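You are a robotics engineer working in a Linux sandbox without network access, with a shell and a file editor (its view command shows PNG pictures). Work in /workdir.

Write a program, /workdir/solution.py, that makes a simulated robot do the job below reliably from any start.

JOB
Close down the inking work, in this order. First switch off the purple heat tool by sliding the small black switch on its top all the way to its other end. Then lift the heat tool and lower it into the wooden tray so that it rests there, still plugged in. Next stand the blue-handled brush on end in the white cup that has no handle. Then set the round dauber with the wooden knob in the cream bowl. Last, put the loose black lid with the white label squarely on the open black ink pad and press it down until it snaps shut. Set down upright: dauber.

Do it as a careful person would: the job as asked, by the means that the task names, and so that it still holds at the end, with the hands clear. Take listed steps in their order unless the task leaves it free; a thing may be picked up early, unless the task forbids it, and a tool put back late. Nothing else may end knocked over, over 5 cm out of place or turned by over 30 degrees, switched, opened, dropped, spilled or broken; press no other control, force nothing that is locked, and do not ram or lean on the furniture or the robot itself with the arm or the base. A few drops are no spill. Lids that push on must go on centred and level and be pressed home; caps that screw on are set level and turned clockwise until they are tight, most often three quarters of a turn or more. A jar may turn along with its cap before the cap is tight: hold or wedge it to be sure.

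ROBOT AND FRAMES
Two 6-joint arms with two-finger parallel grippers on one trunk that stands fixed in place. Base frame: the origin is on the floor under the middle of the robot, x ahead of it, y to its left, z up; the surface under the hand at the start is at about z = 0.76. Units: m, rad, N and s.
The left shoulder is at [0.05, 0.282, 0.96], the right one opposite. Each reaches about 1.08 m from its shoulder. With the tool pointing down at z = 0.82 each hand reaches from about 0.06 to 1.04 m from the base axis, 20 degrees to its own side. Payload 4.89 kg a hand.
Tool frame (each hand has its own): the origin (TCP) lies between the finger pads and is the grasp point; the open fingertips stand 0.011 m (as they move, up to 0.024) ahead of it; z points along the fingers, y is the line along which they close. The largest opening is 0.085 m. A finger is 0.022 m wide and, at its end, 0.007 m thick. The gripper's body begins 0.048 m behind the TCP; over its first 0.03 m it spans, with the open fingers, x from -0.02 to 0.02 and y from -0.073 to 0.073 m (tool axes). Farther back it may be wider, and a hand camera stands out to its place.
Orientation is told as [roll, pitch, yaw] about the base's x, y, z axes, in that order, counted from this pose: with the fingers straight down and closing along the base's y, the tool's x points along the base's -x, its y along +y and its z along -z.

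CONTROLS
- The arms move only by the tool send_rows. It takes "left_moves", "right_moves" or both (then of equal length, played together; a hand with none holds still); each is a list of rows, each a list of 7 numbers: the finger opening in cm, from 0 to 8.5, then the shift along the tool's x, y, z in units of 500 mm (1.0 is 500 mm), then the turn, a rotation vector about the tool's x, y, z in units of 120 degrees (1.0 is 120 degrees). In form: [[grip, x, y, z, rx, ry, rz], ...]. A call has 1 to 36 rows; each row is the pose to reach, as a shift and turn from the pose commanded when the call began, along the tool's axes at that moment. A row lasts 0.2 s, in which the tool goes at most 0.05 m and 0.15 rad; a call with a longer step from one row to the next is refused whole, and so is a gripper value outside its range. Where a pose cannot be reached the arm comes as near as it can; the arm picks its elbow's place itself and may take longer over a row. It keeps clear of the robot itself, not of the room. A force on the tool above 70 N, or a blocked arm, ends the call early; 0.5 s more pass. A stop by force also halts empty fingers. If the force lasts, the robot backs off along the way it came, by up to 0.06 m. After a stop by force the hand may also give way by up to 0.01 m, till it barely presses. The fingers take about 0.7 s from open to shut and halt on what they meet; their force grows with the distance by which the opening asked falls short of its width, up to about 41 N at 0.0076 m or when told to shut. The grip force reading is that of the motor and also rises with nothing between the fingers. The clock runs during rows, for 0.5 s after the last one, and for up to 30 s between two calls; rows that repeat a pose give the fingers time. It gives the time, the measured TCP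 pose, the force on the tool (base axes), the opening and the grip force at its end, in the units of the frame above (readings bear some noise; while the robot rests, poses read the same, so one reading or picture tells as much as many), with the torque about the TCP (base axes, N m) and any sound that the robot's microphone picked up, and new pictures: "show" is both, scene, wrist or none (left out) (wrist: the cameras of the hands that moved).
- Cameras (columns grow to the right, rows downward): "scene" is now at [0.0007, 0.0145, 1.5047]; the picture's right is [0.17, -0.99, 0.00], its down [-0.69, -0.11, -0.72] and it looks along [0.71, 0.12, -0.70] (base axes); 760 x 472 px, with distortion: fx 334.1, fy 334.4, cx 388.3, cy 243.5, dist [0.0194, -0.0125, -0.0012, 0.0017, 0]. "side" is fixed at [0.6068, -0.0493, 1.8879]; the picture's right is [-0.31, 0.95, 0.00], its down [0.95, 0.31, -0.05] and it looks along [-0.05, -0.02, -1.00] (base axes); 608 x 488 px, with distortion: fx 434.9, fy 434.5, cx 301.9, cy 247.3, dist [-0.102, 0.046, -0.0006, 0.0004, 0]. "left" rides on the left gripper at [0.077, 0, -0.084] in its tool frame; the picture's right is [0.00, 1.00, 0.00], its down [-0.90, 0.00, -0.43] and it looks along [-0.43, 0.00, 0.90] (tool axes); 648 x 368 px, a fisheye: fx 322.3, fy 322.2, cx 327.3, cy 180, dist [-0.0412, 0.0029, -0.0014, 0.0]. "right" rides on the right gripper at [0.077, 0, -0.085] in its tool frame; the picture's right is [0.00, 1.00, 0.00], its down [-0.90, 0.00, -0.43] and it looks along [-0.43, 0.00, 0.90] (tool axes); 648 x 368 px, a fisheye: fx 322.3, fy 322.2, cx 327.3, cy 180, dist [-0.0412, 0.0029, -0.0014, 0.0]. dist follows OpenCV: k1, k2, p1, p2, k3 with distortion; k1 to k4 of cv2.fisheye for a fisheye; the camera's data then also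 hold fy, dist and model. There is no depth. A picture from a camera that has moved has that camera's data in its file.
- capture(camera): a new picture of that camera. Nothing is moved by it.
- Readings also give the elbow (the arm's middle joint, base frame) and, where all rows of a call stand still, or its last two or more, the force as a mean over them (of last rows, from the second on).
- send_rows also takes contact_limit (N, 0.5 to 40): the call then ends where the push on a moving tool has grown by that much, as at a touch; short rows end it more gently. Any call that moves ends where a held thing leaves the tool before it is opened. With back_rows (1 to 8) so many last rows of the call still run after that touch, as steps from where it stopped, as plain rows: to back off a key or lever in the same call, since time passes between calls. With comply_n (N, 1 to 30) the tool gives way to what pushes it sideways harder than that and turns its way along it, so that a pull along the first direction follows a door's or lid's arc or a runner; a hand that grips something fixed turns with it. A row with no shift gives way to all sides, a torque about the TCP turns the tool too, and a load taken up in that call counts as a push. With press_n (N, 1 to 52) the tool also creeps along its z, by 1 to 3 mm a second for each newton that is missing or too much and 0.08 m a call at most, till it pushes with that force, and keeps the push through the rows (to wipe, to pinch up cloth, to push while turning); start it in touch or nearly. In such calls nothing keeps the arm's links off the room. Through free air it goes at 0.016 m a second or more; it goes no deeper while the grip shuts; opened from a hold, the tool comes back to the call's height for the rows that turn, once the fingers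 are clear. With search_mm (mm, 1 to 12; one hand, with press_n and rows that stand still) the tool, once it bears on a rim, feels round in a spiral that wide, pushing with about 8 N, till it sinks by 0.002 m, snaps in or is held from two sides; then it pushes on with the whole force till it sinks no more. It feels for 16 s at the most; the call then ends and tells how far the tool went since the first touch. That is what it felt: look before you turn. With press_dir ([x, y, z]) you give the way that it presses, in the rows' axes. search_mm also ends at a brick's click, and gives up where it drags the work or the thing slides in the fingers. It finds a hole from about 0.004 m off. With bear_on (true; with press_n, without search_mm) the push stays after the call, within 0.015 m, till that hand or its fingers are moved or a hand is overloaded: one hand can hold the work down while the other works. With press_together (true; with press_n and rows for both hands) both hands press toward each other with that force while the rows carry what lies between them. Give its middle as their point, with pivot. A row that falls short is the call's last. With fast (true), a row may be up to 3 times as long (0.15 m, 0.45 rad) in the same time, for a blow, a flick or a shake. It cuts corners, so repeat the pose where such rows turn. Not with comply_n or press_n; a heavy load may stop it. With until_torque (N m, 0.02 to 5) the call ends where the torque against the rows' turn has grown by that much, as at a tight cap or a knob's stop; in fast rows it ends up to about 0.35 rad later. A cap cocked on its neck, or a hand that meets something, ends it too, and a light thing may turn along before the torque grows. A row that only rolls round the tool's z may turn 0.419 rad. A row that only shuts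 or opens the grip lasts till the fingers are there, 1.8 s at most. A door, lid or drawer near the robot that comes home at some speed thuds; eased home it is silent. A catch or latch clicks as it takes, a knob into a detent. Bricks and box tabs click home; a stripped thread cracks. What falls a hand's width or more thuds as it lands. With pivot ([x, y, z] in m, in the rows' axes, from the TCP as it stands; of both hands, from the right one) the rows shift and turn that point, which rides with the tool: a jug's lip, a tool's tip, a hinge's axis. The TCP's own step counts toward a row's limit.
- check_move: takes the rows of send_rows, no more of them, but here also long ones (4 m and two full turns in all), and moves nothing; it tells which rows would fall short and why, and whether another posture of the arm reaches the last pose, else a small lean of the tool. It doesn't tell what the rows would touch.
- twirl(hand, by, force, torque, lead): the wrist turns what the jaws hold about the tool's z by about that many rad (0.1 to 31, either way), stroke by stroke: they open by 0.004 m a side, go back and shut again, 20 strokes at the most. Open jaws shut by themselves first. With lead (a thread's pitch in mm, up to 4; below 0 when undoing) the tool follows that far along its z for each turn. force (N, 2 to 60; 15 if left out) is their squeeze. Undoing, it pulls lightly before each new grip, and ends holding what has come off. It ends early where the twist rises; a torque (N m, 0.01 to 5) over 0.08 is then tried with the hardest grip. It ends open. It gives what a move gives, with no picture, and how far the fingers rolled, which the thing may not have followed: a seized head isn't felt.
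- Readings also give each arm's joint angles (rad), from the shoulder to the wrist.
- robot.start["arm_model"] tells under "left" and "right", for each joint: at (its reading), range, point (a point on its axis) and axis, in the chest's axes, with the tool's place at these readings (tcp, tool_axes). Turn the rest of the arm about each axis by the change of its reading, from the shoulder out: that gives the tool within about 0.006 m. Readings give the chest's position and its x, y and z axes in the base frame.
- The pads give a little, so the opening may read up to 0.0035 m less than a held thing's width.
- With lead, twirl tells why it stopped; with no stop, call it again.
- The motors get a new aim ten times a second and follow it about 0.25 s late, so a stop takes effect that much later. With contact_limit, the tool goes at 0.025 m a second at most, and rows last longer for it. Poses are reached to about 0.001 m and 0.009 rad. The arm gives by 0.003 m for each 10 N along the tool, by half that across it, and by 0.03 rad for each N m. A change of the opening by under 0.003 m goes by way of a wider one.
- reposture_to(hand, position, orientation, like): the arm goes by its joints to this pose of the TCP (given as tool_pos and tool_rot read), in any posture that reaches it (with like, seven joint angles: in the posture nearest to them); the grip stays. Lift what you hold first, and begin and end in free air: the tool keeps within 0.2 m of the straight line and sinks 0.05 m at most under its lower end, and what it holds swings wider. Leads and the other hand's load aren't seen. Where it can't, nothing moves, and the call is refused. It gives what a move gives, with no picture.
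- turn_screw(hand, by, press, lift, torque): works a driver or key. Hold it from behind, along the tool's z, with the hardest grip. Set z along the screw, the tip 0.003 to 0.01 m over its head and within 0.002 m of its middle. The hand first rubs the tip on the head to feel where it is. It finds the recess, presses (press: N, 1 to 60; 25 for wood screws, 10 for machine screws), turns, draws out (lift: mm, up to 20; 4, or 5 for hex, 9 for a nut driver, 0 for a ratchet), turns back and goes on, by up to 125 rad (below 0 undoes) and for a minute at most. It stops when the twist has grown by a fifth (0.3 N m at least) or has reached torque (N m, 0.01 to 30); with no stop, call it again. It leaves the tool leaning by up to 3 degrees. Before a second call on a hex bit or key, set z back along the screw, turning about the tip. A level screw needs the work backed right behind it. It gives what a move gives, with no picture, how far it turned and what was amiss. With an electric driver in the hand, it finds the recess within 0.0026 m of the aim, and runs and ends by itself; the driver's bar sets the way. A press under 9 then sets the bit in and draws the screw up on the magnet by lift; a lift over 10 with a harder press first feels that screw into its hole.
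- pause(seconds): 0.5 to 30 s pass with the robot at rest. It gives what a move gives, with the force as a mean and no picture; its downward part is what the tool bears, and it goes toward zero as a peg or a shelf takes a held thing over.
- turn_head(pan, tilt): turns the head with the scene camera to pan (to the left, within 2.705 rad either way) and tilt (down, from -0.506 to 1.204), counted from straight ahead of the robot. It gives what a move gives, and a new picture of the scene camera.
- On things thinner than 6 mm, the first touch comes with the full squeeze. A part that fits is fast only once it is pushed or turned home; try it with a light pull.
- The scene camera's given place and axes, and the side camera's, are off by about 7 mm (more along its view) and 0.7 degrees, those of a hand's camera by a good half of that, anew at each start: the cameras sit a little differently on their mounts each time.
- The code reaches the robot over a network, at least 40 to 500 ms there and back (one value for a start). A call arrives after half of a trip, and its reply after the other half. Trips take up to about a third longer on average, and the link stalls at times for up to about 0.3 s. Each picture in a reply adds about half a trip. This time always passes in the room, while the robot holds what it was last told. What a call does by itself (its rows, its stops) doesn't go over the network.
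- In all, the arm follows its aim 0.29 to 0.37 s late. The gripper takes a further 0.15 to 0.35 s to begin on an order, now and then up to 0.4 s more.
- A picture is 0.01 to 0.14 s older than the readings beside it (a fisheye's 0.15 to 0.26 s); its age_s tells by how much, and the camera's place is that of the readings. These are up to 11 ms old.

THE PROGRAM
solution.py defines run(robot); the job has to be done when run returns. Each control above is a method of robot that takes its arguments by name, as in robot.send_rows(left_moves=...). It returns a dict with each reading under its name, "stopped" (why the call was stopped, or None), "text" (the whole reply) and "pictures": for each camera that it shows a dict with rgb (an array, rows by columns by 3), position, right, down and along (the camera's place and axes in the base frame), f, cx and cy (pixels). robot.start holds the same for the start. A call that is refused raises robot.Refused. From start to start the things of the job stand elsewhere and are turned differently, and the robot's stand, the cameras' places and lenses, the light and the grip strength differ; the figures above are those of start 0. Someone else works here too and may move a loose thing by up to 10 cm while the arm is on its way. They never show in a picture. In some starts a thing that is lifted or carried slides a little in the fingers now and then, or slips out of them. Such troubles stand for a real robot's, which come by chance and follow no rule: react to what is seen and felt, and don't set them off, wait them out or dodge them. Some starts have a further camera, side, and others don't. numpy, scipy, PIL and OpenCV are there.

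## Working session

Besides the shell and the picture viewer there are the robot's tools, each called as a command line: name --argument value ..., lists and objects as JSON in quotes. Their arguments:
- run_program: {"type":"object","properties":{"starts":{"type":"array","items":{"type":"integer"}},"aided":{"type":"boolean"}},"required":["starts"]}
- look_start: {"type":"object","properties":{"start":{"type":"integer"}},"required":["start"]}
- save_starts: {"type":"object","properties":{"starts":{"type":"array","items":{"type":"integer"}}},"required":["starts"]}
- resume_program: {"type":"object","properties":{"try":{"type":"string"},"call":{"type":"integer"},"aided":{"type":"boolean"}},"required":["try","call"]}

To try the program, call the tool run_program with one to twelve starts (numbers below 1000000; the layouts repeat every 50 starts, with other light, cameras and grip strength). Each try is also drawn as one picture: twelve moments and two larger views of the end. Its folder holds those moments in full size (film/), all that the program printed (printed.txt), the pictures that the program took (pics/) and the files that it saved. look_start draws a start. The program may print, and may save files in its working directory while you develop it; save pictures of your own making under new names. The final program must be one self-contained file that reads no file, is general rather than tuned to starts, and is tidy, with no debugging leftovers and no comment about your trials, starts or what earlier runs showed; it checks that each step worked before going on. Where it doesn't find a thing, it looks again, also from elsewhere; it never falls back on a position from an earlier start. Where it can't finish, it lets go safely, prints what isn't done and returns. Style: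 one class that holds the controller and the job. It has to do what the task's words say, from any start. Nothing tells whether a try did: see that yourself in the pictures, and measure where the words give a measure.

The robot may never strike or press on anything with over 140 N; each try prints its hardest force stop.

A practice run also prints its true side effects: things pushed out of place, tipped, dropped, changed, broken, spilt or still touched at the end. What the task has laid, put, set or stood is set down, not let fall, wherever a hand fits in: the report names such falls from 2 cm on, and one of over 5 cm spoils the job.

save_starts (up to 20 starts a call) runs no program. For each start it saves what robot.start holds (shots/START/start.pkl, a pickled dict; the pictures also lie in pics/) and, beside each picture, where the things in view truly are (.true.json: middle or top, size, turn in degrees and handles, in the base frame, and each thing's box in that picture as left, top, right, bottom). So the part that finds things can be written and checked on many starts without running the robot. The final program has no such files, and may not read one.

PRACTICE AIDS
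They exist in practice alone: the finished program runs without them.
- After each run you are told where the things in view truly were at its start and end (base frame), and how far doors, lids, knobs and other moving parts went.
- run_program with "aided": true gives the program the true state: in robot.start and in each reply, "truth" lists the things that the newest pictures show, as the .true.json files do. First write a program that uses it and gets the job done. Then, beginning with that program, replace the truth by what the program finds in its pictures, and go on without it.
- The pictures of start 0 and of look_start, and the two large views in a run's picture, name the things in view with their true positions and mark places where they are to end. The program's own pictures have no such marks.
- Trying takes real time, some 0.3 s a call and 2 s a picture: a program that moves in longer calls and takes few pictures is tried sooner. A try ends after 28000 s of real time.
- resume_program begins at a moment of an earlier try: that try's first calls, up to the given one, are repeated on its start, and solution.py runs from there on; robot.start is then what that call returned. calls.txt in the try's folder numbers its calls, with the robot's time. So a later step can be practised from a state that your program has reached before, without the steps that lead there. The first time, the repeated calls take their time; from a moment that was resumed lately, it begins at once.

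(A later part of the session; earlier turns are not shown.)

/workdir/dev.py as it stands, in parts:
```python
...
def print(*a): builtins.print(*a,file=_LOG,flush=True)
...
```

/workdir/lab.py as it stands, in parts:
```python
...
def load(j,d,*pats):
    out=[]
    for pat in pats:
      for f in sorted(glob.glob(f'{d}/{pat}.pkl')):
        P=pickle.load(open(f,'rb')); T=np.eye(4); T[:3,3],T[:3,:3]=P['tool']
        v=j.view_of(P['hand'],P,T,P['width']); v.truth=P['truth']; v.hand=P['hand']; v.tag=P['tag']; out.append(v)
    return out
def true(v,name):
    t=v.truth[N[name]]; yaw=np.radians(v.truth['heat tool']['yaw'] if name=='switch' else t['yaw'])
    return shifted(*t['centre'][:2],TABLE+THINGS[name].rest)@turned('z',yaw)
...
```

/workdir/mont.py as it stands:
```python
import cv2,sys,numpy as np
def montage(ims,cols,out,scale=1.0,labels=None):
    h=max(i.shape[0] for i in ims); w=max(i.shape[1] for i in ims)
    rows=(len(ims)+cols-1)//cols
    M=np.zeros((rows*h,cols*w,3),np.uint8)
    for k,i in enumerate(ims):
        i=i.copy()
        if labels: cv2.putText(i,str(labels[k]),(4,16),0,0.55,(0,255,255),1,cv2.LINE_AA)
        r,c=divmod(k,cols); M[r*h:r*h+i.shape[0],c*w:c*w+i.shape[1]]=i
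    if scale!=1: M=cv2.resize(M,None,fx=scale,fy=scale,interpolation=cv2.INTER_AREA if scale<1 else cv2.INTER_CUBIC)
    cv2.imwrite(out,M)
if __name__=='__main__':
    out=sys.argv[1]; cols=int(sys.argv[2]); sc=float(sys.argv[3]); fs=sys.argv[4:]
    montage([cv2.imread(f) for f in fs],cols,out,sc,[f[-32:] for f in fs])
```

```bash
cd /workdir && sed -n 420,730p main.py
```

```text
        if len(found) < 20:
            raise RuntimeError("the camera shows too little of the table")
        return (np.array(column) for column in zip(*found))

    def calibrate(self, hand, views, middle):
        """Correct the camera's mount so that rays to the same corner meet, near the table top.

        Returns the middle of those corners.
        """
        pairs, places = self.matches(views, middle)
        given, cameras = (np.array([getattr(view, key) for view in views])[pairs] for key in ("given", "camera"))
        rays = unit(np.einsum("nkij,nki->nkj", cameras[..., :3, :3], places - cameras[..., :3, 3]))

        def misfit(step):
            poses = given @ nudged(step)
            first, second = np.einsum("nkij,nkj->kni", poses[..., :3, :3], rays)
            base, normal = poses[:, 1, :3, 3] - poses[:, 0, :3, 3], np.cross(first, second)
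            depth = (np.cross(base, second) * normal).sum(axis=1) / (normal ** 2).sum(axis=1)
            height = poses[:, 0, 2, 3] + depth * first[:, 2] - TABLE - 0.001
            gap = (base * unit(normal)).sum(axis=1) / depth * views[0].focus[0]
            return np.concatenate([gap, 150 * height, 100 * step[:3], 60 * step[3:]])

        step = np.zeros(6)
        for scale in (2, 0.8, 0.35):
            step = least_squares(misfit, step, loss="cauchy", f_scale=scale, x_scale=0.001).x
        self.mount[hand] = nudged(step)
        for view in views:
            view.camera = view.given @ self.mount[hand]
        return np.median(places[:, 0], axis=0)

    def survey(self, hand):
        """Four views from high up that cover a hand's half of the table."""
        side, views = SIDE[hand], []
        for x, y, yaw, pitch in ((0.5, 0.22, 0, 0.15), (0.68, 0.38, 1.6, -0.1), (0.82, 0.22, 0, -0.2), (0.68, 0.08, -1.6, 0.1)):
            self.travel(hand, self.viewpoint((x, y * side, TABLE), yaw * side, 0.42, pitch))
            views.append(self.look(hand))
        return views

    def prepare(self):
        """Look the table over with each hand in turn, and calibrate its camera."""
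        for hand in SIDE:
            self.park(hand)
        for hand in SIDE:
            views, middle = self.survey(hand), (0.68, 0.15 * SIDE[hand])
            spot = self.calibrate(hand, views, middle)
            views += [self.look_at(hand, spot, yaw * SIDE[hand], 0.23) for yaw in (-1.3, 0.3)]
            self.calibrate(hand, views, middle)
            self.overview += views
            self.park(hand)
        for name in ("heat tool", "tray", "brush", "cup", "bowl", "dauber", "lid", "pad"):
            self.find(name, self.overview)

    # ------------------------------------------------------------- finding

    def edges(self, view, parts, pose, reach):
        """A row for each visible outline point: place, normal, its edge's offset and strength, its share."""
        outlines = [self.outline(view, placed(pose, points)) for points, _ in parts]
        offsets, found = np.arange(-reach - 1.5, reach + 1.6, 0.5), []
        for (places, pixels, normals), (_, tone) in zip(outlines, parts):
            bare = np.ones(len(pixels), bool)
            for (_, others, _), (_, other_tone) in zip(outlines, parts):
                if others is not pixels and other_tone is tone:
                    bare &= [cv2.pointPolygonTest(np.float32(others), tuple(at), True) < -1 for at in pixels]
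            track = pixels[:, None] + offsets[:, None] * normals[:, None]
            clear, shade = self.sample(view.clear, track), self.sample(view.colour, track) @ tone
            drop = (shade[:, :-4] - shade[:, 4:]) * clear[:, :-4] * clear[:, 4:]
            merit = drop / (1 + (offsets[2:-2] / reach) ** 2)
            if tone is PLAIN:
                drop = abs(drop)
                merit = np.tanh(2 * drop)
                merit[:, 5:] -= 1.2 * np.maximum.accumulate(merit, axis=1)[:, :-5]
            best = np.argmax(merit[:, 1:-1], axis=1)
            low, top, high = (drop[np.arange(len(best)), best + k] for k in range(3))
            fine = np.clip((high - low) / np.maximum(4 * top - 2 * low - 2 * high, 1e-6), -1, 1)
            rows = np.column_stack([places, normals, offsets[3 + best] + fine / 2, np.clip(top / 0.3, 0, 1),
                                    np.full(len(best), 1 / max(bare.sum(), 20))])
            found.append(rows[bare & (clear[:, len(offsets) // 2] > 0)])
        return np.vstack(found)

    def fit(self, name, views, pose, slack=FLAT, reach=12.0):
        """Refine a pose; give it and the share of the visible outline that lies on edges."""
        parts, slack, total = THINGS[name].parts, np.array(slack, float), np.zeros(6)
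        if not THINGS[name].period:
            slack[5], slack[3] = 0, slack[4]
            if abs(pose[2, 2]) < 0.5 and not slack[2]:
                slack = np.array([0, 0.02, 0.02, 0.2, 0, 0])
        for span in (reach, reach, reach / 2, 3.0, 2.0) if slack.any() else (2.0,):
            slopes, seen = [], []
            for view in views:
                rows = self.edges(view, parts, pose, span)
                moved = [placed(pose @ nudged(step) @ inv(pose), rows[:, :3]) for step in np.diag(slack) * 0.01]
                flow = self.project(view, np.array(moved)) - self.project(view, rows[:, :3])
                slopes.append((flow * rows[:, 3:5]).sum(axis=-1).T * 100)
                seen.append(rows[:, 5:])
            slopes, (offset, strength, share) = np.vstack(slopes), np.vstack(seen).T
            step, scale = np.zeros(6), span
            for _ in range(6):
                weight = (strength / (1 + ((offset - slopes @ step) / scale) ** 2)) ** 2 / 4
                normal = (slopes.T * weight) @ slopes + np.eye(6)
                step = np.linalg.solve(normal, slopes.T @ (weight * offset) - total)
                scale = max(scale * 0.75, span / 3, 1.0)
            total += step
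            pose = pose @ nudged(step * slack)
        hits = strength * (abs(offset - slopes @ step) < 1.5)
        return pose, hits @ share / max(share.sum(), 0.3 * len(parts))

    def best_fit(self, name, views, starts, slack=FLAT, reach=12.0):
        return max((self.fit(name, views, start, slack, reach) for start in starts), key=lambda fit: fit[1])

    def candidates(self, name, views, middle, span, stance, cell=0.0025):
        """Poses, with their scores, at which edges follow the outline seen from above."""
        model, (points, tone) = THINGS[name], THINGS[name].sign
        ring = cv2.convexHull(np.float32(placed(stance, points)[:, :2]))[:, 0]
        centre = (ring.min(axis=0) + ring.max(axis=0)) / 2
        size = int(norm(ring - centre, axis=1).max() / cell) + 4
        grid = self.plane(middle, np.add(span, size * cell), TABLE + placed(stance, (0, 0, model.level))[2], cell)
        field, cover = np.zeros((3, *grid.shape[:2]), np.float32), 0.3
        for view in views:
            pixels = self.project(view, grid)
            shade = cv2.GaussianBlur(view.colour @ np.float32(tone), (0, 0), 1.3)
            down, across = np.gradient(cv2.GaussianBlur(self.sample(shade, pixels), (0, 0), 0.7))
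            clear, steep = cv2.erode(self.sample(view.clear, pixels), np.ones((5, 5))), np.hypot(across, down)
            field += np.array([across, down, steep]) * clear / (steep + 0.1)
            cover += clear
        field /= cover
        period = model.period if stance[2, 2] > 0.9 else 2 * np.pi
        yaws, scores = np.arange(0, min(period, np.pi) or 1e-9, 2 / size), []
        for yaw in yaws:
            stamp = np.zeros((2 * size + 1, 2 * size + 1), np.uint8)
            corners = (ring - centre) @ turned("z", yaw)[:2, :2].T / cell + size
            cv2.fillConvexPoly(stamp, np.int32(corners * 16), 1, shift=4)
            down, across = np.gradient(cv2.GaussianBlur(np.float32(stamp), (0, 0), 0.7))
            length, inside = np.hypot(across, down).sum(), np.float32(cv2.erode(stamp, np.ones((7, 7))))
            # Edges inside the outline count against a dark, even thing.
            stamps = across / length, down / length, -inside / (inside.sum() + 1) * (0.5 if tone is DARK else 0)
            scores.append(sum(cv2.matchTemplate(*pair, cv2.TM_CCORR) for pair in zip(field, stamps)))
        best, turn = np.max(scores, axis=0), np.argmax(scores, axis=0)
        for _ in range(3):
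            _, score, _, (column, row) = cv2.minMaxLoc(best)
            for flip in (0, np.pi) if period > np.pi else (0,):
                spin = turned("z", yaws[turn[row, column]] + flip)
                yield shifted(*grid[row + size, column + size, :2], TABLE) @ spin @ shifted(*-centre) @ stance, score
            cv2.circle(best, (column, row), 8, -1, -1)

    def find(self, name, views, middle=(0.66, 0.08), span=(0.36, 0.56)):
        """Search views for a thing and note its pose; tell whether it is there."""
        found = []
        for stance in THINGS[name].stances:
            for start, score in self.candidates(name, views, middle, span, stance):
                pose, support = self.fit(name, views, start, reach=8.0)
                if name == "heat tool":
                    support *= 0.8 + 0.2 * self.switch_on(views, pose)[1]
                found.append((support * min(score / 0.22, 1), pose))
        quality, pose = max(found, key=lambda entry: entry[0])
        if quality > 0.5:
            self.at[name] = pose
        return quality > 0.5

    def seek(self, hand, name):
        """Look for a thing round its last place, then over the table from high up."""
        if name in self.at:
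            spot = (*self.at[name][:2, 3], TABLE)
            views = [self.look_at(hand, spot, yaw, 0.32) for yaw in (-0.9, 0.9)]
            if self.find(name, views, spot[:2], (0.2, 0.2)):
                return
        views = self.survey(hand)
        if self.find(name, views):
            return
        self.park(hand)
        other, = SIDE.keys() - {hand}
        views += self.survey(other)
        self.park(other)
        if not self.find(name, views):
            self.at.pop(name, None)
            raise RuntimeError(f"the {name} is not to be seen")

    def track(self, name, view, least=0.55, update=True):
        """Tell whether a thing is still at its place, and refine that."""
        pose, support = self.fit(name, [view], self.at[name])
        there = support > least and apart(pose, self.at[name]) < 0.012
        if there and update:
            self.at[name] = pose
        return there

    def track_load(self, view):
        """Measure how far what the hand holds has slid since it was gripped."""
        load, tool = self.load, self.tool(self.load.hand)
        if load.bias is None:
            seen, load.support = self.fit(load.name, [view], tool @ load.pose, FREE)
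            load.bias = inv(seen) @ tool @ load.pose
            return
        expected = tool @ load.pose @ inv(load.bias)
        unmoved = self.fit(load.name, [view], expected, FIXED)[1]
        seen, support = self.fit(load.name, [view], expected, FREE)
        if support < 0.7 * load.support:
            starts = [tool @ shifted(x, 0, z) @ turned("y", pitch) @ inv(tool) @ expected
                      for x, z, pitch in product((-0.01, 0, 0.01), (0, 0.01), (-0.15, 0, 0.15))]
            seen, support = self.best_fit(load.name, [view], starts, FREE)
        if support > max(unmoved + 0.1, 0.6 * load.support):
            load.pose = inv(tool) @ seen @ load.bias

    def switch_on(self, views, pose):
        """The switch's place along a heat tool, and how well it is seen."""
        starts = [pose @ shifted(x) for x in (SWITCH_ON, SWITCH_OFF)]
        switch, support = self.best_fit("switch", views, starts, (0.005, 0.005, 0, 0, 0, 0), 6.0)
        return (inv(pose) @ switch)[0, 3], support

    def trace_cord(self, views, pose, length=0.5, step=0.01, cell=0.002):
        """Follow the cord from the heat tool's rear along the darkest thin line.

        Returns a row for each step: x, y, heading, and whether it lies on paper.
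        """
        rear = placed(pose, (0.1, 0, 0))[:2]
        grid = self.plane(rear, (length + 0.02,) * 2, TABLE + 0.003, cell)
        line, ground, cover = np.zeros((3, *grid.shape[:2]))
        for view in views:
            view = self.without(view, "heat tool", pose)
            pixels = self.project(view, grid)
            shade = self.sample(view.colour, pixels).max(axis=-1)
            filled = cv2.morphologyEx(shade, cv2.MORPH_CLOSE, np.ones((7, 7)))
            clear = self.sample(view.clear, pixels)
            line += clear * np.minimum(filled - shade, 0.5)
            ground += clear * filled
            cover += clear
        line = cv2.GaussianBlur((line + 0.02) / (cover + 0.2), (0, 0), 0.8)
        ground /= cover + 1e-6
        paper = ground > np.percentile(ground[cover > 0], 30) + 0.5

        def read(image, places):
            return map_coordinates(image, ((places - grid[0, 0, :2]) / cell).T[::-1], order=1)

        bends = np.linspace(-0.5, 0.5, 11)
        paths = np.array([[[*rear, yaw_of(pose) + bend]] for bend in bends * 2])
        scores = np.zeros(len(paths))
        for _ in range(round(length / step)):
            paths, scores = np.repeat(paths, len(bends), axis=0), np.repeat(scores, len(bends))
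            bend = np.resize(bends, len(paths))
            heading = paths[:, -1, 2] + bend
            place = paths[:, -1, :2] + step * np.column_stack([np.cos(heading), np.sin(heading)])
            fresh = norm(paths[:, :-3, :2] - place[:, None], axis=-1).min(axis=1, initial=1) > 0.015
            scores = scores + fresh * read(line, place) - 0.3 * bend ** 2
            paths = np.append(paths, np.column_stack([place, heading])[:, None], axis=1)
            order = np.argsort(-scores)
            _, first = np.unique(np.round(paths[order, -1] / (0.003, 0.003, 0.25)), axis=0, return_index=True)
            keep = order[np.sort(first)[:600]]
            paths, scores = paths[keep], scores[keep]
        return np.column_stack([paths[0], read(np.float32(paper), paths[0, :, :2]) > 0.5])

    # ------------------------------------------------------------ handling

    def approach(self, hand, name, grips, opening, width):
        """Hover over the best of some grips on a thing, once the thing is seen to be there.

        Grips are pairs of a tool pose in the thing's frame and a cost; the chosen pose is
        returned, drawn back so far that fingers shut to the thing's width clear the table.
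        """
        tips = np.vstack(self.fingers(width))
        for _ in range(3):
            if name not in self.at:
                self.seek(hand, name)
            options = []
            for grip, cost in grips(self.at[name]):
                pose = self.at[name] @ grip
                if pose[2, 2] < -0.6:
                    short = max(TABLE + 0.002 - placed(pose, tips)[:, 2].min(), 0)
                    options.append((pose @ shifted(z=short / pose[2, 2]), cost))
            pose = options[self.choose(hand, options, opening, name)][0]
            grip = inv(self.at[name]) @ pose
            self.travel(hand, raised(pose, 0.1), opening)
            if self.track(name, self.look(hand)):
                return grip
            self.seek(hand, name)
        raise RuntimeError(f"the {name} does not stay in its place")

    def descend(self, hand, name, grip):
        """Come down to a pose on a thing, looking on the way whether it stays there."""
        for height in (0.035, 0.0):
            self.lower(hand, raised(self.at[name] @ grip, height))
            if not self.track(name, self.look(hand), 0.4, update=height > 0):
                raise RuntimeError(f"the {name} has been moved")
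        self.settle(hand, self.at[name] @ grip)

    def pick(self, hand, name, grip, widths):
        """Grip a thing from over it; it must be within widths between the fingers."""
        opening = self.opening[hand]
        self.descend(hand, name, grip)
        self.jaws(hand, 0)
        if not widths[0] < self.width(hand) < widths[1]:
            self.jaws(hand, opening)
            raise RuntimeError(f"the fingers missed the {name}")
        pose = inv(grip)
        pose[[0, 2], 3] = (inv(self.tool(hand)) @ self.at[name])[[0, 2], 3]
        self.load = SimpleNamespace(hand=hand, name=name, pose=pose, width=self.width(hand),
                                    bias=None, support=0.0, origin=self.at[name])
        self.look(hand)

    def over(self, site, spot, height=0.0):
        """The tool pose that holds the load over a spot, given in a site's frame."""
        return raised(self.at[site] @ spot @ inv(self.load.pose), height)

    def bring(self, site, spot, height):
        """Carry the load over a spot, once the site is seen to be there."""
        hand = self.load.hand
        for _ in range(3):
            self.travel(hand, self.over(site, spot, height))
            if self.track(site, self.look(hand), 0.5):
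                return
            self.seek(hand, site)
        raise RuntimeError(f"the {site} does not stay in its place")

    def set_down(self, site, spot, force, play=0.006):
```

```bash
cd /workdir && sed -n 730,1000p main.py; cat pk.py; cat lab.py | head -80
```

```text
    def set_down(self, site, spot, force, play=0.006):
        """Lower the load onto a spot until it bears, and see that it has come to the right place."""
        hand = self.load.hand
        self.move(hand, self.over(site, spot, self.tool(hand)[2, 3] - self.over(site, spot)[2, 3]))
        self.lower(hand, self.over(site, spot, 0.012))
        if not self.track(site, self.look(hand), 0.4):
            raise RuntimeError(f"the {site} has been moved")
        self.settle(hand, self.over(site, spot, 0.008))
        if abs(self.touch_down(hand, self.over(site, spot), force, play + 0.004)) > play:
            raise RuntimeError(f"the {self.load.name} does not come to rest in the {site}")

    def release(self, gap):
        hand, name = self.load.hand, self.load.name
        self.at[name], self.load = self.tool(hand) @ self.load.pose, None
        self.jaws(hand, min(self.width(hand) + gap, WIDE))

    def put_back(self):
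        """Set the load down where it came from."""
        hand, goal = self.load.hand, self.load.origin @ inv(self.load.pose)
        self.travel(hand, raised(goal, 0.015))
        self.touch_down(hand, goal, 2, 0.025)
        self.release(0.015)

    # ----------------------------------------------------------- heat tool

    @staticmethod
    def tool_grips(along, height, flips=(0, np.pi)):
        return [(shifted(along) @ turned("XZY", (roll, flip, pitch)) @ DOWN @ shifted(z=-height),
                 (abs(roll) + abs(pitch)) / 30)
                for flip, roll, pitch in product(flips, (0, -0.3, 0.3), (0, -0.3, 0.3))]

    def switch_off(self):
        """Rest the shut fingertips on the switch and draw it to the rear."""
        hand, name = "right", "heat tool"
        grips = [(shifted(z=SWITCH_TOP + 0.012) @ grip, cost) for grip, cost in self.tool_grips(0, self.fingertip(0))]
        grip = self.approach(hand, name, lambda _: grips, WIDE, 0)
        place, support = self.switch_on([self.look(hand)], self.at[name])
        grip = shifted(place if support > 0.6 else SWITCH_ON) @ grip
        self.jaws(hand, 0)
        self.descend(hand, name, grip)
        if abs(self.touch_down(hand, raised(self.tool(hand), -0.012), 3, 0.008)) > 0.006:
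            raise RuntimeError("the fingertips missed the switch")
        self.rise(hand, -0.0025)
        self.move(hand, shifted(*self.at[name][:3, 0] * 0.017) @ self.tool(hand), 0.002)
        self.rise(hand, 0.03)
        self.travel(hand, raised(self.at[name] @ grip, 0.05), WIDE)

    def is_switched_off(self):
        view = self.look("right")
        if not self.track("heat tool", view):
            return False
        place, support = self.switch_on([view], self.at["heat tool"])
        return support > 0.6 and place > SWITCH_OFF - 0.003

    def tool_route(self, cord, spot):
        """Poses of the heat tool that peel its cord off the table's paper and end over a spot in the tray."""
        start, end = self.at["heat tool"], self.at["tray"] @ spot
        away = np.arctan2(*(cord[-1, :2] - end[:2, 3])[::-1])
        away = cord[25:40, 2].mean() + wrap(away - cord[25:40, 2].mean())
        yaw = away + wrap(yaw_of(end) - away)
        count = max(np.flatnonzero(cord[:, 3]), default=0)
        height = max(0.14, PEEL[0] * count * 0.01)
        route = [raised(start, 0.05)]
        last = int(PEEL[1] * count)
        for share in np.linspace(0, 1, 13)[1:] if count > 14 else ():
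            x, y, heading, _ = cord[int(share * last)]
            heading = yaw_of(start) + share * (yaw - yaw_of(start))
            route.append(shifted(x, y, start[2, 3] + 0.05 + share * (height - 0.05)) @ turned("z", heading) @ shifted(-0.1))
        if count <= 14:
            route.append(raised(start, height))
        first = yaw if count > 14 else yaw_of(start)
        for place, heading in zip(np.linspace(route[-1][:3, 3], (*end[:2, 3], start[2, 3] + height), 13)[1:], np.linspace(first, yaw, 13)[1:]):
            route.append(shifted(*place) @ turned("z", heading))
        return route, abs(yaw - away)

    def stow_tool(self):
        hand, name = "right", "heat tool"
        spots = [turned("z", flip) @ shifted(-0.009, 0, TRAY_FLOOR + 0.03) for flip in (0, np.pi)]
        if not self.load:
            cord = self.trace_cord(self.overview[6:] + [self.look(hand)], self.at[name])
            routes = [self.tool_route(cord, spot) for spot in spots]
            grips = []
            for grip, cost in self.tool_grips(0.012, 0.002):
                bends = [bend for route, bend in routes if all(self.reaches(hand, pose @ grip) for pose in route)]
                grips.append((grip, cost + min(bends, default=10) / 300))
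            grip = self.approach(hand, name, lambda _: grips, 0.072, 0.05)
            self.pick(hand, name, grip, (0.044, 0.056))
            number = np.argmin([bend + 10 * sum(not self.reaches(hand, pose @ grip) for pose in route) for route, bend in routes])
            poses = [self.tool(hand)]
            for pose in routes[number][0]:
                poses += self.path(hand, poses[-1], pose @ grip, 0.02)
            self.follow(hand, poses[1:])
        spot = min(spots, key=lambda spot: norm((self.over("tray", spot) - self.tool(hand))[:3, :3]))
        self.bring("tray", spot, 0.07)
        self.set_down("tray", spot, 4)
        self.release(0.02)
        self.rise(hand, 0.08)

    def is_in_tray(self):
        spot = (*self.at["tray"][:2, 3], TABLE + 0.03)
        view = self.look_at("right", spot, yaw_of(self.at["heat tool"]) + np.pi / 2, 0.25)
        if not (self.track("heat tool", view) and self.track("tray", self.without(view, "heat tool", self.at["heat tool"]))):
            return False
        return apart(self.at["heat tool"], self.at["tray"]) < 0.035

    # --------------------------------------------------------------- brush

    @staticmethod
    def brush_grips(_):
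        """Leaning grips with the camera over the end that will go down, the bristles if it can be."""
        return [(turned("z", flip) @ shifted(along) @ turned("y", 0.44) @ DOWN,
                 abs(along - 0.025) / 5 + 0.003 * flip)
                for flip, along in product((0, np.pi), (0.025, 0.045, 0.06))]

    def stand_brush(self):
        hand = "left"
        if not self.load:
            self.pick(hand, "brush", self.approach(hand, "brush", self.brush_grips, 0.028, 0.01), (0.004, 0.016))
            self.rise(hand, 0.06, 0.02)
        if "cup" not in self.at or not self.track("cup", self.look_at(hand, placed(self.at["cup"], (0, 0, 0.04)), self.posture(hand, self.tool(hand))[0][[0, 3]].sum() + 0.5, 0.24)):
            self.seek(hand, "cup")
        end = np.sign(self.load.pose[0, 0])
        spots, options = [], []
        for yaw in np.radians(range(-180, 180, 15)):
            spot = shifted(z=CUP_FLOOR) @ turned("ZY", (yaw, 0.3 - np.pi / 2)) @ shifted(BRUSH_END) @ turned("z", np.pi * (end > 0))
            handle = placed(self.at["cup"] @ turned("z", yaw), (0.07, 0, 0))[:2]
            others = [norm(handle - self.at[name][:2, 3]) for name in ("dauber", "bowl", "lid") if name in self.at]
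            spots.append(spot)
            options.append((self.over("cup", spot), -min([0.16, *others]) / 5))
        spot = spots[self.choose(hand, options, 0.03, "cup")]
        self.travel(hand, self.over("cup", spot, 0.1))
        self.look(hand)
        if self.move(hand, self.over("cup", spot, 0.035), 0.004, contact_limit=2):
            raise RuntimeError("the brush met the cup's rim")
        if not self.track("cup", self.look(hand), 0.3, update=False):
            raise RuntimeError("the cup has been moved")
        self.touch_down(hand, self.over("cup", spot), 1.5, 0.008, 0.002)
        self.release(0.02)
        self.move(hand, self.tool(hand) @ shifted(z=-0.07), 0.02)

    def is_in_cup(self):
        if "cup" not in self.at:
            return False
        spot, yaw = placed(self.at["cup"], (0, 0, 0.1)), self.posture("left", self.tool("left"))[0][[0, 3]].sum()
        views = [self.look_at("left", spot, yaw + turn, 0.24) for turn in (0, 1.5)]
        if not self.track("cup", views[0]):
            return False
        views = [self.without(view, "cup", self.at["cup"]) for view in views]
        starts = [self.at["cup"] @ turned("z", yaw) @ shifted(-0.02, 0, CUP_FLOOR) @ turned("y", 0.55 - np.pi / 2)
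                  @ shifted(BRUSH_END) @ turned("z", flip)
                  for yaw, flip in product(np.radians(range(0, 360, 15)), (0, np.pi))]
        pose, support = self.best_fit("brush", views, starts, (0.004, 0.01, 0.01, 0, 0.15, 0.15))
        if support > 0.4:
            self.at["brush"] = pose
        return support > 0.4

    # -------------------------------------------------------------- dauber

    @staticmethod
    def dauber_grips(pose):
        """Round the disc if it stands; slantwise round the knob if it lies."""
        if pose[2, 2] > 0.8:
            return [(shifted(z=0.01) @ turned("ZY", (yaw, pitch)) @ DOWN @ shifted(z=-0.021), -pitch / 30)
                    for yaw, pitch in product(np.radians(range(-90, 91, 30)), (0, -0.25))]
        level = np.arctan2(-pose[2, 1], -pose[2, 0])
        return [(shifted(z=0.055) @ turned("ZYZ", (level, -pitch, flip)) @ DOWN, 0.003 * flip)
                for pitch, flip in product((0.75, 0.9), (0, np.pi))]

    def set_dauber(self):
        hand = "left"
        if not self.load:
            self.pick(hand, "dauber", self.approach(hand, "dauber", self.dauber_grips, 0.055, 0.03), (0.018, 0.038))
            self.rise(hand, 0.03, 0.015)
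        if "bowl" not in self.at:
            self.seek(hand, "bowl")
        spots = [shifted(z=BOWL_FLOOR) @ turned("z", yaw) for yaw in np.radians(range(-180, 180, 30))]
        spot = spots[self.choose(hand, [(self.over("bowl", spot), 0) for spot in spots], 0.043)]
        self.bring("bowl", spot, 0.065)
        self.set_down("bowl", spot, 2)
        self.release(0.01)
        self.move(hand, self.tool(hand) @ shifted(z=-0.07), 0.015)

    def is_in_bowl(self):
        if "bowl" not in self.at:
            return False
        view = self.look_at("left", placed(self.at["bowl"], (0, 0, 0.02)), 0, 0.2)
        if not self.track("bowl", view):
            return False
        starts = [self.at["bowl"] @ shifted(x, y, BOWL_FLOOR) for x, y in product((0, -0.01, 0.01), repeat=2)]
        pose, support = self.best_fit("dauber", [view], starts)
        if support > 0.5:
            self.at["dauber"] = pose
        return support > 0.5

    # ----------------------------------------------------------------- lid

    @staticmethod
    def lid_grips(_):
        return [(shifted(along) @ turned("ZY", (flip, pitch)) @ DOWN, abs(along) / 3 + abs(pitch) / 30)
                for flip, along, pitch in product((0, np.pi), (0, -0.02, 0.02), (0, -0.3, 0.3))]

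    def locate_pad(self, hand):
        """Measure the open pad from close over it."""
        for _ in range(2):
            if "pad" in self.at:
                spot = placed(self.at["pad"], (0, 0, PAD_TOP))
                view = self.look_at(hand, spot, wrap(2 * yaw_of(self.at["pad"])) / 2, 0.18)
                if self.find("pad", [view], spot[:2], (0.03, 0.03)):
                    return
            self.seek(hand, "pad")
        raise RuntimeError("the pad is not to be seen")

    def close_pad(self):
        hand = "left"
        if not self.load:
            self.locate_pad(hand)
            self.pick(hand, "lid", self.approach(hand, "lid", self.lid_grips, 0.081, 0.069), (0.063, 0.073))
            self.rise(hand, 0.04, 0.015)
        spots = [shifted(z=LID_SHUT) @ turned("z", flip) for flip in (0, np.pi)]
        spot = spots[self.choose(hand, [(self.over("pad", spot), 0) for spot in spots], WIDE, "pad")]
        self.travel(hand, self.over("pad", spot, 0.04))
        self.look(hand)
        self.lower(hand, self.over("pad", spot, 0.012))
        self.look(hand)
        for x, y in [(0, 0), *((r * np.cos(a), r * np.sin(a)) for r in (0.0015, 0.003) for a in np.radians(range(0, 360, 60)))]:
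            trial = shifted(x, y) @ spot
            self.settle(hand, self.over("pad", trial, 0.009))
            height = self.touch_down(hand, self.over("pad", trial), 4, 0.004, 0.001)
            if height < 0.003:
                break
        self.heard = ""
        self.follow(hand, [self.tool(hand)] * 8, press_n=18)
        self.rise(hand, 0.008)
        self.release(0.013)
        self.rise(hand, 0.05)

    def is_shut(self):
        return "snap" in self.heard

    # ------------------------------------------------------------- the job

    def attempt(self, hand, act, is_done):
        """Do a step until it is seen to be done; tell whether it is."""
        for _ in range(5):
            for part in (act, is_done):
                try:
                    if part is act:
                        act()
                    elif not self.load and is_done():
                        return True
                except (RuntimeError, self.robot.Refused) as trouble:
                    print(f"Trouble: {trouble}.")
        if self.load:
            self.put_back()
        return False

    def run(self):
        self.prepare()
        self.attempt("right", self.switch_off, self.is_switched_off)
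        self.attempt("right", self.stow_tool, self.is_in_tray)
        self.park("right")
        self.attempt("left", self.stand_brush, self.is_in_cup)
        self.attempt("left", self.set_dauber, self.is_in_bowl)
        self.attempt("left", self.close_pad, self.is_shut)
        self.park("left")


def run(robot):
    InkingJob(robot).run()
import sys,pickle,cv2
from mont import montage
out=sys.argv[1]; cols=int(sys.argv[2]); sc=float(sys.argv[3]); fs=sys.argv[4:]
montage([pickle.load(open(f,'rb'))['rgb'][...,::-1].copy() for f in fs],cols,out,sc,[f[-32:] for f in fs])
import glob,pickle,time,sys
src=open('/workdir/src/head.py').read()+'\nFLAT=(0.02,0.02,0,0,0,0.2)\nclass Job:\n'+open('/workdir/src/see.py').read()+open('/workdir/src/cord.py').read()
exec(compile(src,'job','exec'))
from mont import montage
N={'heat tool':'heat tool','switch':'heat tool switch','tray':'tray for finished cards','brush':'wash brush','cup':'rinsing cup','dauber':'ink dauber','bowl':'dye bowl','pad':'black ink pad','felt':'black ink pad','lid':'ink pad lid'}
RUNS=sorted(glob.glob('/workdir/runs/00[89]_start*'),key=lambda d:int(d.split('start')[1]))
MO=pickle.load(open('/workdir/mounts.pkl','rb'))
def job(d,mode='ray'):
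    j=Job.__new__(Job); d=d.replace('/workdir/','')
    j.mount={h:nudged(np.r_[MO[d,h,mode][:3],-MO[d,h,mode][3:]]) for h in('left','right')}
    return j
def load(j,d,*pats):
    out=[]
    for pat in pats:
      for f in sorted(glob.glob(f'{d}/{pat}.pkl')):
        P=pickle.load(open(f,'rb')); T=np.eye(4); T[:3,3],T[:3,:3]=P['tool']
        v=j.view_of(P['hand'],P,T,P['width']); v.truth=P['truth']; v.hand=P['hand']; v.tag=P['tag']; out.append(v)
    return out
def true(v,name):
    t=v.truth[N[name]]; yaw=np.radians(v.truth['heat tool']['yaw'] if name=='switch' else t['yaw'])
    return shifted(*t['centre'][:2],TABLE+THINGS[name].rest)@turned('z',yaw)
def err(name,p,t):
    e=np.linalg.inv(t)@p; per=THINGS[name].period
    if not per: return np.r_[(p-t)[:3,3]*1000,0]
    return np.r_[e[:3,3]*1000,np.degrees(wrap(yaw_of(e),per))]
def draw(j,v,items,mask=True):
    im=v.rgb[...,::-1].copy()
    if mask: im[v.clear==0]=im[v.clear==0]//2+np.uint8([60,0,0])
    for name,p in items:
        for r in j.edges(v,THINGS[name].parts,p,2.0):
            u=j.project(v,r[:3]); cv2.circle(im,(int(u[0]*16),int(u[1]*16)),12,(0,255,0) if r[6]>0.5 and abs(r[5])<1.3 else (0,0,255),-1,cv2.LINE_AA,4)
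    return im
np.set_printoptions(precision=1,suppress=True,linewidth=200)
```

```bash
cd /workdir && ls runs/010_start2 | tr '\n' ' ' && cd runs/010_start2 && python3 ../../pk.py ../../v/a.png 3 0.8 36_*.pkl 37_*.pkl 38_*.pkl 39_*.pkl 51_*.pkl 52_*.pkl 53_*.pkl 54_*.pkl 48_*.pkl 2>&1 | tail -3; python3 -c "
import pickle,glob
P=pickle.load(open(glob.glob('00_*.pkl')[0],'rb'))
for k,v in P['truth'].items(): print(k,v)
"
```

```text
00_prepare-survey.pkl 01_prepare-survey.pkl 02_prepare-survey.pkl 03_prepare-survey.pkl 04_prepare-look_at.pkl 05_prepare-look_at.pkl 06_prepare-survey.pkl 07_prepare-survey.pkl 08_prepare-survey.pkl 09_prepare-survey.pkl 10_prepare-look_at.pkl 11_prepare-look_at.pkl 12_switch_off-approach.pkl 13_switch_off.pkl 14_switch_off-descend.pkl 15_switch_off-descend.pkl 16_is_switched_off.pkl 17_stow_tool.pkl 18_stow_tool-approach.pkl 19_pick-descend.pkl 20_pick-descend.pkl 21_stow_tool-pick.pkl 22_stow_tool-bring.pkl 23_stow_tool-set_down.pkl 24_is_in_tray-look_at.pkl 25_stand_brush-approach.pkl 26_pick-descend.pkl 27_pick-descend.pkl 28_stand_brush-pick.pkl 29_stand_brush-look_at.pkl 30_stand_brush.pkl 31_stand_brush.pkl 32_is_in_cup-look_at.pkl 33_is_in_cup-look_at.pkl 34_set_dauber-approach.pkl 35_pick-descend.pkl 36_pick-descend.pkl 37_set_dauber-pick.pkl 38_set_dauber-bring.pkl 39_set_dauber-set_down.pkl 40_set_dauber-bring.pkl 41_set_dauber-set_down.pkl 42_set_dauber-bring.pkl 43_set_dauber-set_down.pkl 44_set_dauber-bring.pkl 45_set_dauber-set_down.pkl 46_set_dauber-bring.pkl 47_set_dauber-set_down.pkl 48_locate_pad-look_at.pkl 49_close_pad-approach.pkl 50_pick-descend.pkl 51_pick-descend.pkl 52_close_pad-pick.pkl 53_close_pad.pkl 54_close_pad.pkl 55_close_pad.pkl 56_close_pad.pkl 57_close_pad.pkl calls.txt cord.npy film film.png log.txt pics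 printed.txt solution.py heat tool switch {'name': 'heat tool switch', 'centre': [0.805, -0.321, 0.82], 'moves': 'slides', 'axis': [-0.98, -0.2, 0.0], 'now': 0.012, 'shut_open': [0.0, 0.012]}
heat tool {'name': 'heat tool', 'centre': [0.804, -0.322, 0.788], 'size': [0.204, 0.052, 0.056], 'yaw': 11.0, 'tilt': 0, 'foot_top_z': [0.76, 0.816]}
tray for finished cards {'name': 'tray for finished cards', 'centre': [0.545, -0.072, 0.772], 'size': [0.2, 0.14, 0.025], 'yaw': -61.0, 'tilt': 0, 'foot_top_z': [0.76, 0.785]}
wash brush {'name': 'wash brush', 'centre': [0.649, 0.126, 0.765], 'size': [0.175, 0.019, 0.011], 'yaw': 172.0, 'tilt': 1, 'foot_top_z': [0.759, 0.772]}
rinsing cup {'name': 'rinsing cup', 'centre': [0.411, 0.199, 0.8], 'size': [0.072, 0.07, 0.08], 'yaw': -81.0, 'tilt': 0, 'foot_top_z': [0.76, 0.84]}
ink dauber {'name': 'ink dauber', 'centre': [0.81, 0.241, 0.814], 'size': [0.034, 0.034, 0.07], 'yaw': -90.0, 'tilt': 0, 'foot_top_z': [0.779, 0.849]}
dye bowl {'name': 'dye bowl', 'centre': [0.603, 0.537, 0.782], 'size': [0.104, 0.101, 0.043], 'yaw': -87.0, 'tilt': 0, 'foot_top_z': [0.76, 0.803]}
black ink pad {'name': 'black ink pad', 'centre': [0.81, 0.241, 0.771], 'size': [0.092, 0.069, 0.017], 'yaw': -74.0, 'tilt': 0, 'foot_top_z': [0.762, 0.779]}
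kraft backing card {'name': 'kraft backing card', 'centre': [0.685, -0.35, 0.76], 'size': [0.1, 0.07, 0.0], 'yaw': -86.0, 'tilt': 0, 'foot_top_z': [0.76, 0.76]}
white tag {'name': 'white tag', 'centre': [0.69, -0.21, 0.76], 'size': [0.1, 0.055, 0.0], 'yaw': -96.0, 'tilt': 0, 'foot_top_z': [0.76, 0.76]}
heat tool cord {'name': 'heat tool cord', 'centre': [0.695, -0.389, 0.768], 'corners': [[0.93, -0.308, 0.77], [0.537, -0.279, 0.763], [0.501, -0.454, 0.763], [0.911, -0.384, 0.781]], 'top_z': 0.805}
heat tool plug {'name': 'heat tool plug', 'centre': [0.845, -0.423, 0.835], 'size': [0.036, 0.04, 0.043], 'yaw': 180.0, 'tilt': 90, 'foot_top_z': [0.815, 0.855]}
ink pad lid {'name': 'ink pad lid', 'centre': [0.72, 0.01, 0.766], 'size': [0.092, 0.069, 0.013], 'yaw': -90.0, 'tilt': 0, 'foot_top_z': [0.76, 0.773]}
square acrylic block {'name': 'square acrylic block', 'centre': [0.702, 0.228, 0.77], 'size': [0.102, 0.102, 0.01], 'yaw': -77.0, 'tilt': 0, 'foot_top_z': [0.765, 0.775]}
task lamp plug {'name': 'task lamp plug', 'centre': [0.955, -0.423, 0.835], 'size': [0.036, 0.04, 0.043], 'yaw': 180.0, 'tilt': 90, 'foot_top_z': [0.815, 0.855]}
long lettering stamp {'name': 'long lettering stamp', 'centre': [0.702, 0.228, 0.764], 'size': [0.088, 0.015, 0.003], 'yaw': 103.0, 'tilt': 180, 'foot_top_z': [0.762, 0.765]}
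```

View /workdir/v/a.png

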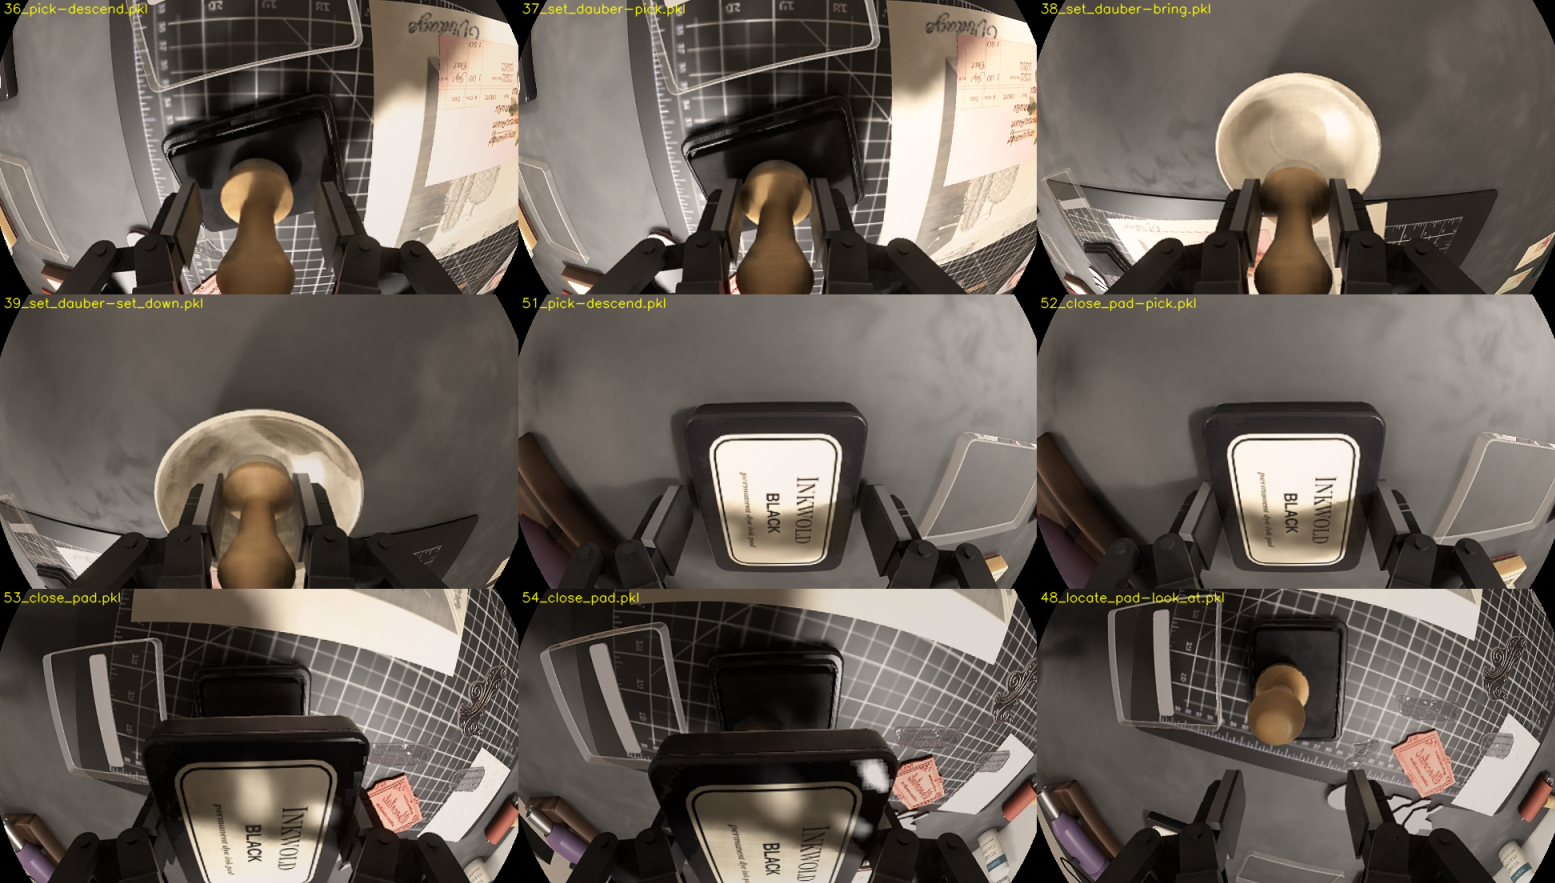

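```bash
cd /workdir && python3 - <<'E'
import glob,json,collections,numpy as np
D=collections.defaultdict(list)
for d in sorted(glob.glob('shots/*')):
    seen={}
    for f in glob.glob(d+'/pics/*.true.json'):
        J=json.load(open(f)); L=J if isinstance(J,list) else J.get('things',J)
        for t in L:
            if 'centre' in t: seen[t['name'],tuple(t['centre'])]=t
    for (n,c),t in seen.items():
        top=t.get('foot_top_z',[0,t.get('top_z',0)])[1]
        if n=='ink pad lid' and c[2]>0.772: n='other lid'
        D[n].append([*c[:2],top])
for n,v in D.items():
    v=np.array(v); print(f'{n:32s} n{len(v):3d} x {v[:,0].min():.2f}-{v[:,0].max():.2f} y {v[:,1].min():.2f}..{v[:,1].max():.2f} top {v[:,2].min():.3f}-{v[:,2].max():.3f}')
E
cat runs/010_start2/printed.txt | head; grep -c . runs/010_start2/calls.txt
```

```text
heat tool switch                 n 30 x 0.74-0.92 y -0.41..-0.17 top 0.000-0.000
heat tool                        n 30 x 0.74-0.92 y -0.41..-0.17 top 0.816-0.817
tray for finished cards          n 30 x 0.44-0.64 y -0.23..-0.07 top 0.785-0.785
wash brush                       n 30 x 0.35-0.65 y -0.03..0.32 top 0.772-0.772
rinsing cup                      n 30 x 0.35-0.80 y -0.10..0.32 top 0.840-0.840
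ink dauber                       n 30 x 0.76-0.86 y 0.14..0.24 top 0.849-0.849
dye bowl                         n 30 x 0.41-0.66 y 0.18..0.54 top 0.803-0.803
black ink pad                    n 30 x 0.76-0.86 y 0.14..0.24 top 0.779-0.779
square acrylic block             n 30 x 0.65-0.75 y 0.13..0.23 top 0.775-0.775
long lettering stamp             n 29 x 0.65-0.75 y 0.13..0.23 top 0.765-0.765
white tag                        n 28 x 0.64-0.74 y -0.31..-0.21 top 0.760-0.761
kraft backing card               n 21 x 0.64-0.73 y -0.45..-0.35 top 0.760-0.761
heat tool cord                   n 24 x 0.54-0.77 y -0.51..-0.34 top 0.805-0.805
pink ledger card                 n 21 x 0.71-0.82 y 0.33..0.43 top 0.763-0.763
ink pad lid                      n 23 x 0.67-0.77 y -0.09..0.01 top 0.773-0.773
heat tool plug                   n  8 x 0.80-0.90 y -0.52..-0.42 top 0.855-0.855
scrap paper sheet                n  5 x 0.76-0.86 y 0.42..0.47 top 0.764-0.764
small monogram stamp             n  3 x 0.83-0.88 y 0.15..0.20 top 0.765-0.765
grey pear stamp                  n  1 x 0.89-0.89 y 0.15..0.15 top 0.769-0.769
task lamp plug                   n  2 x 0.95-0.95 y -0.47..-0.42 top 0.855-0.855
251
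```

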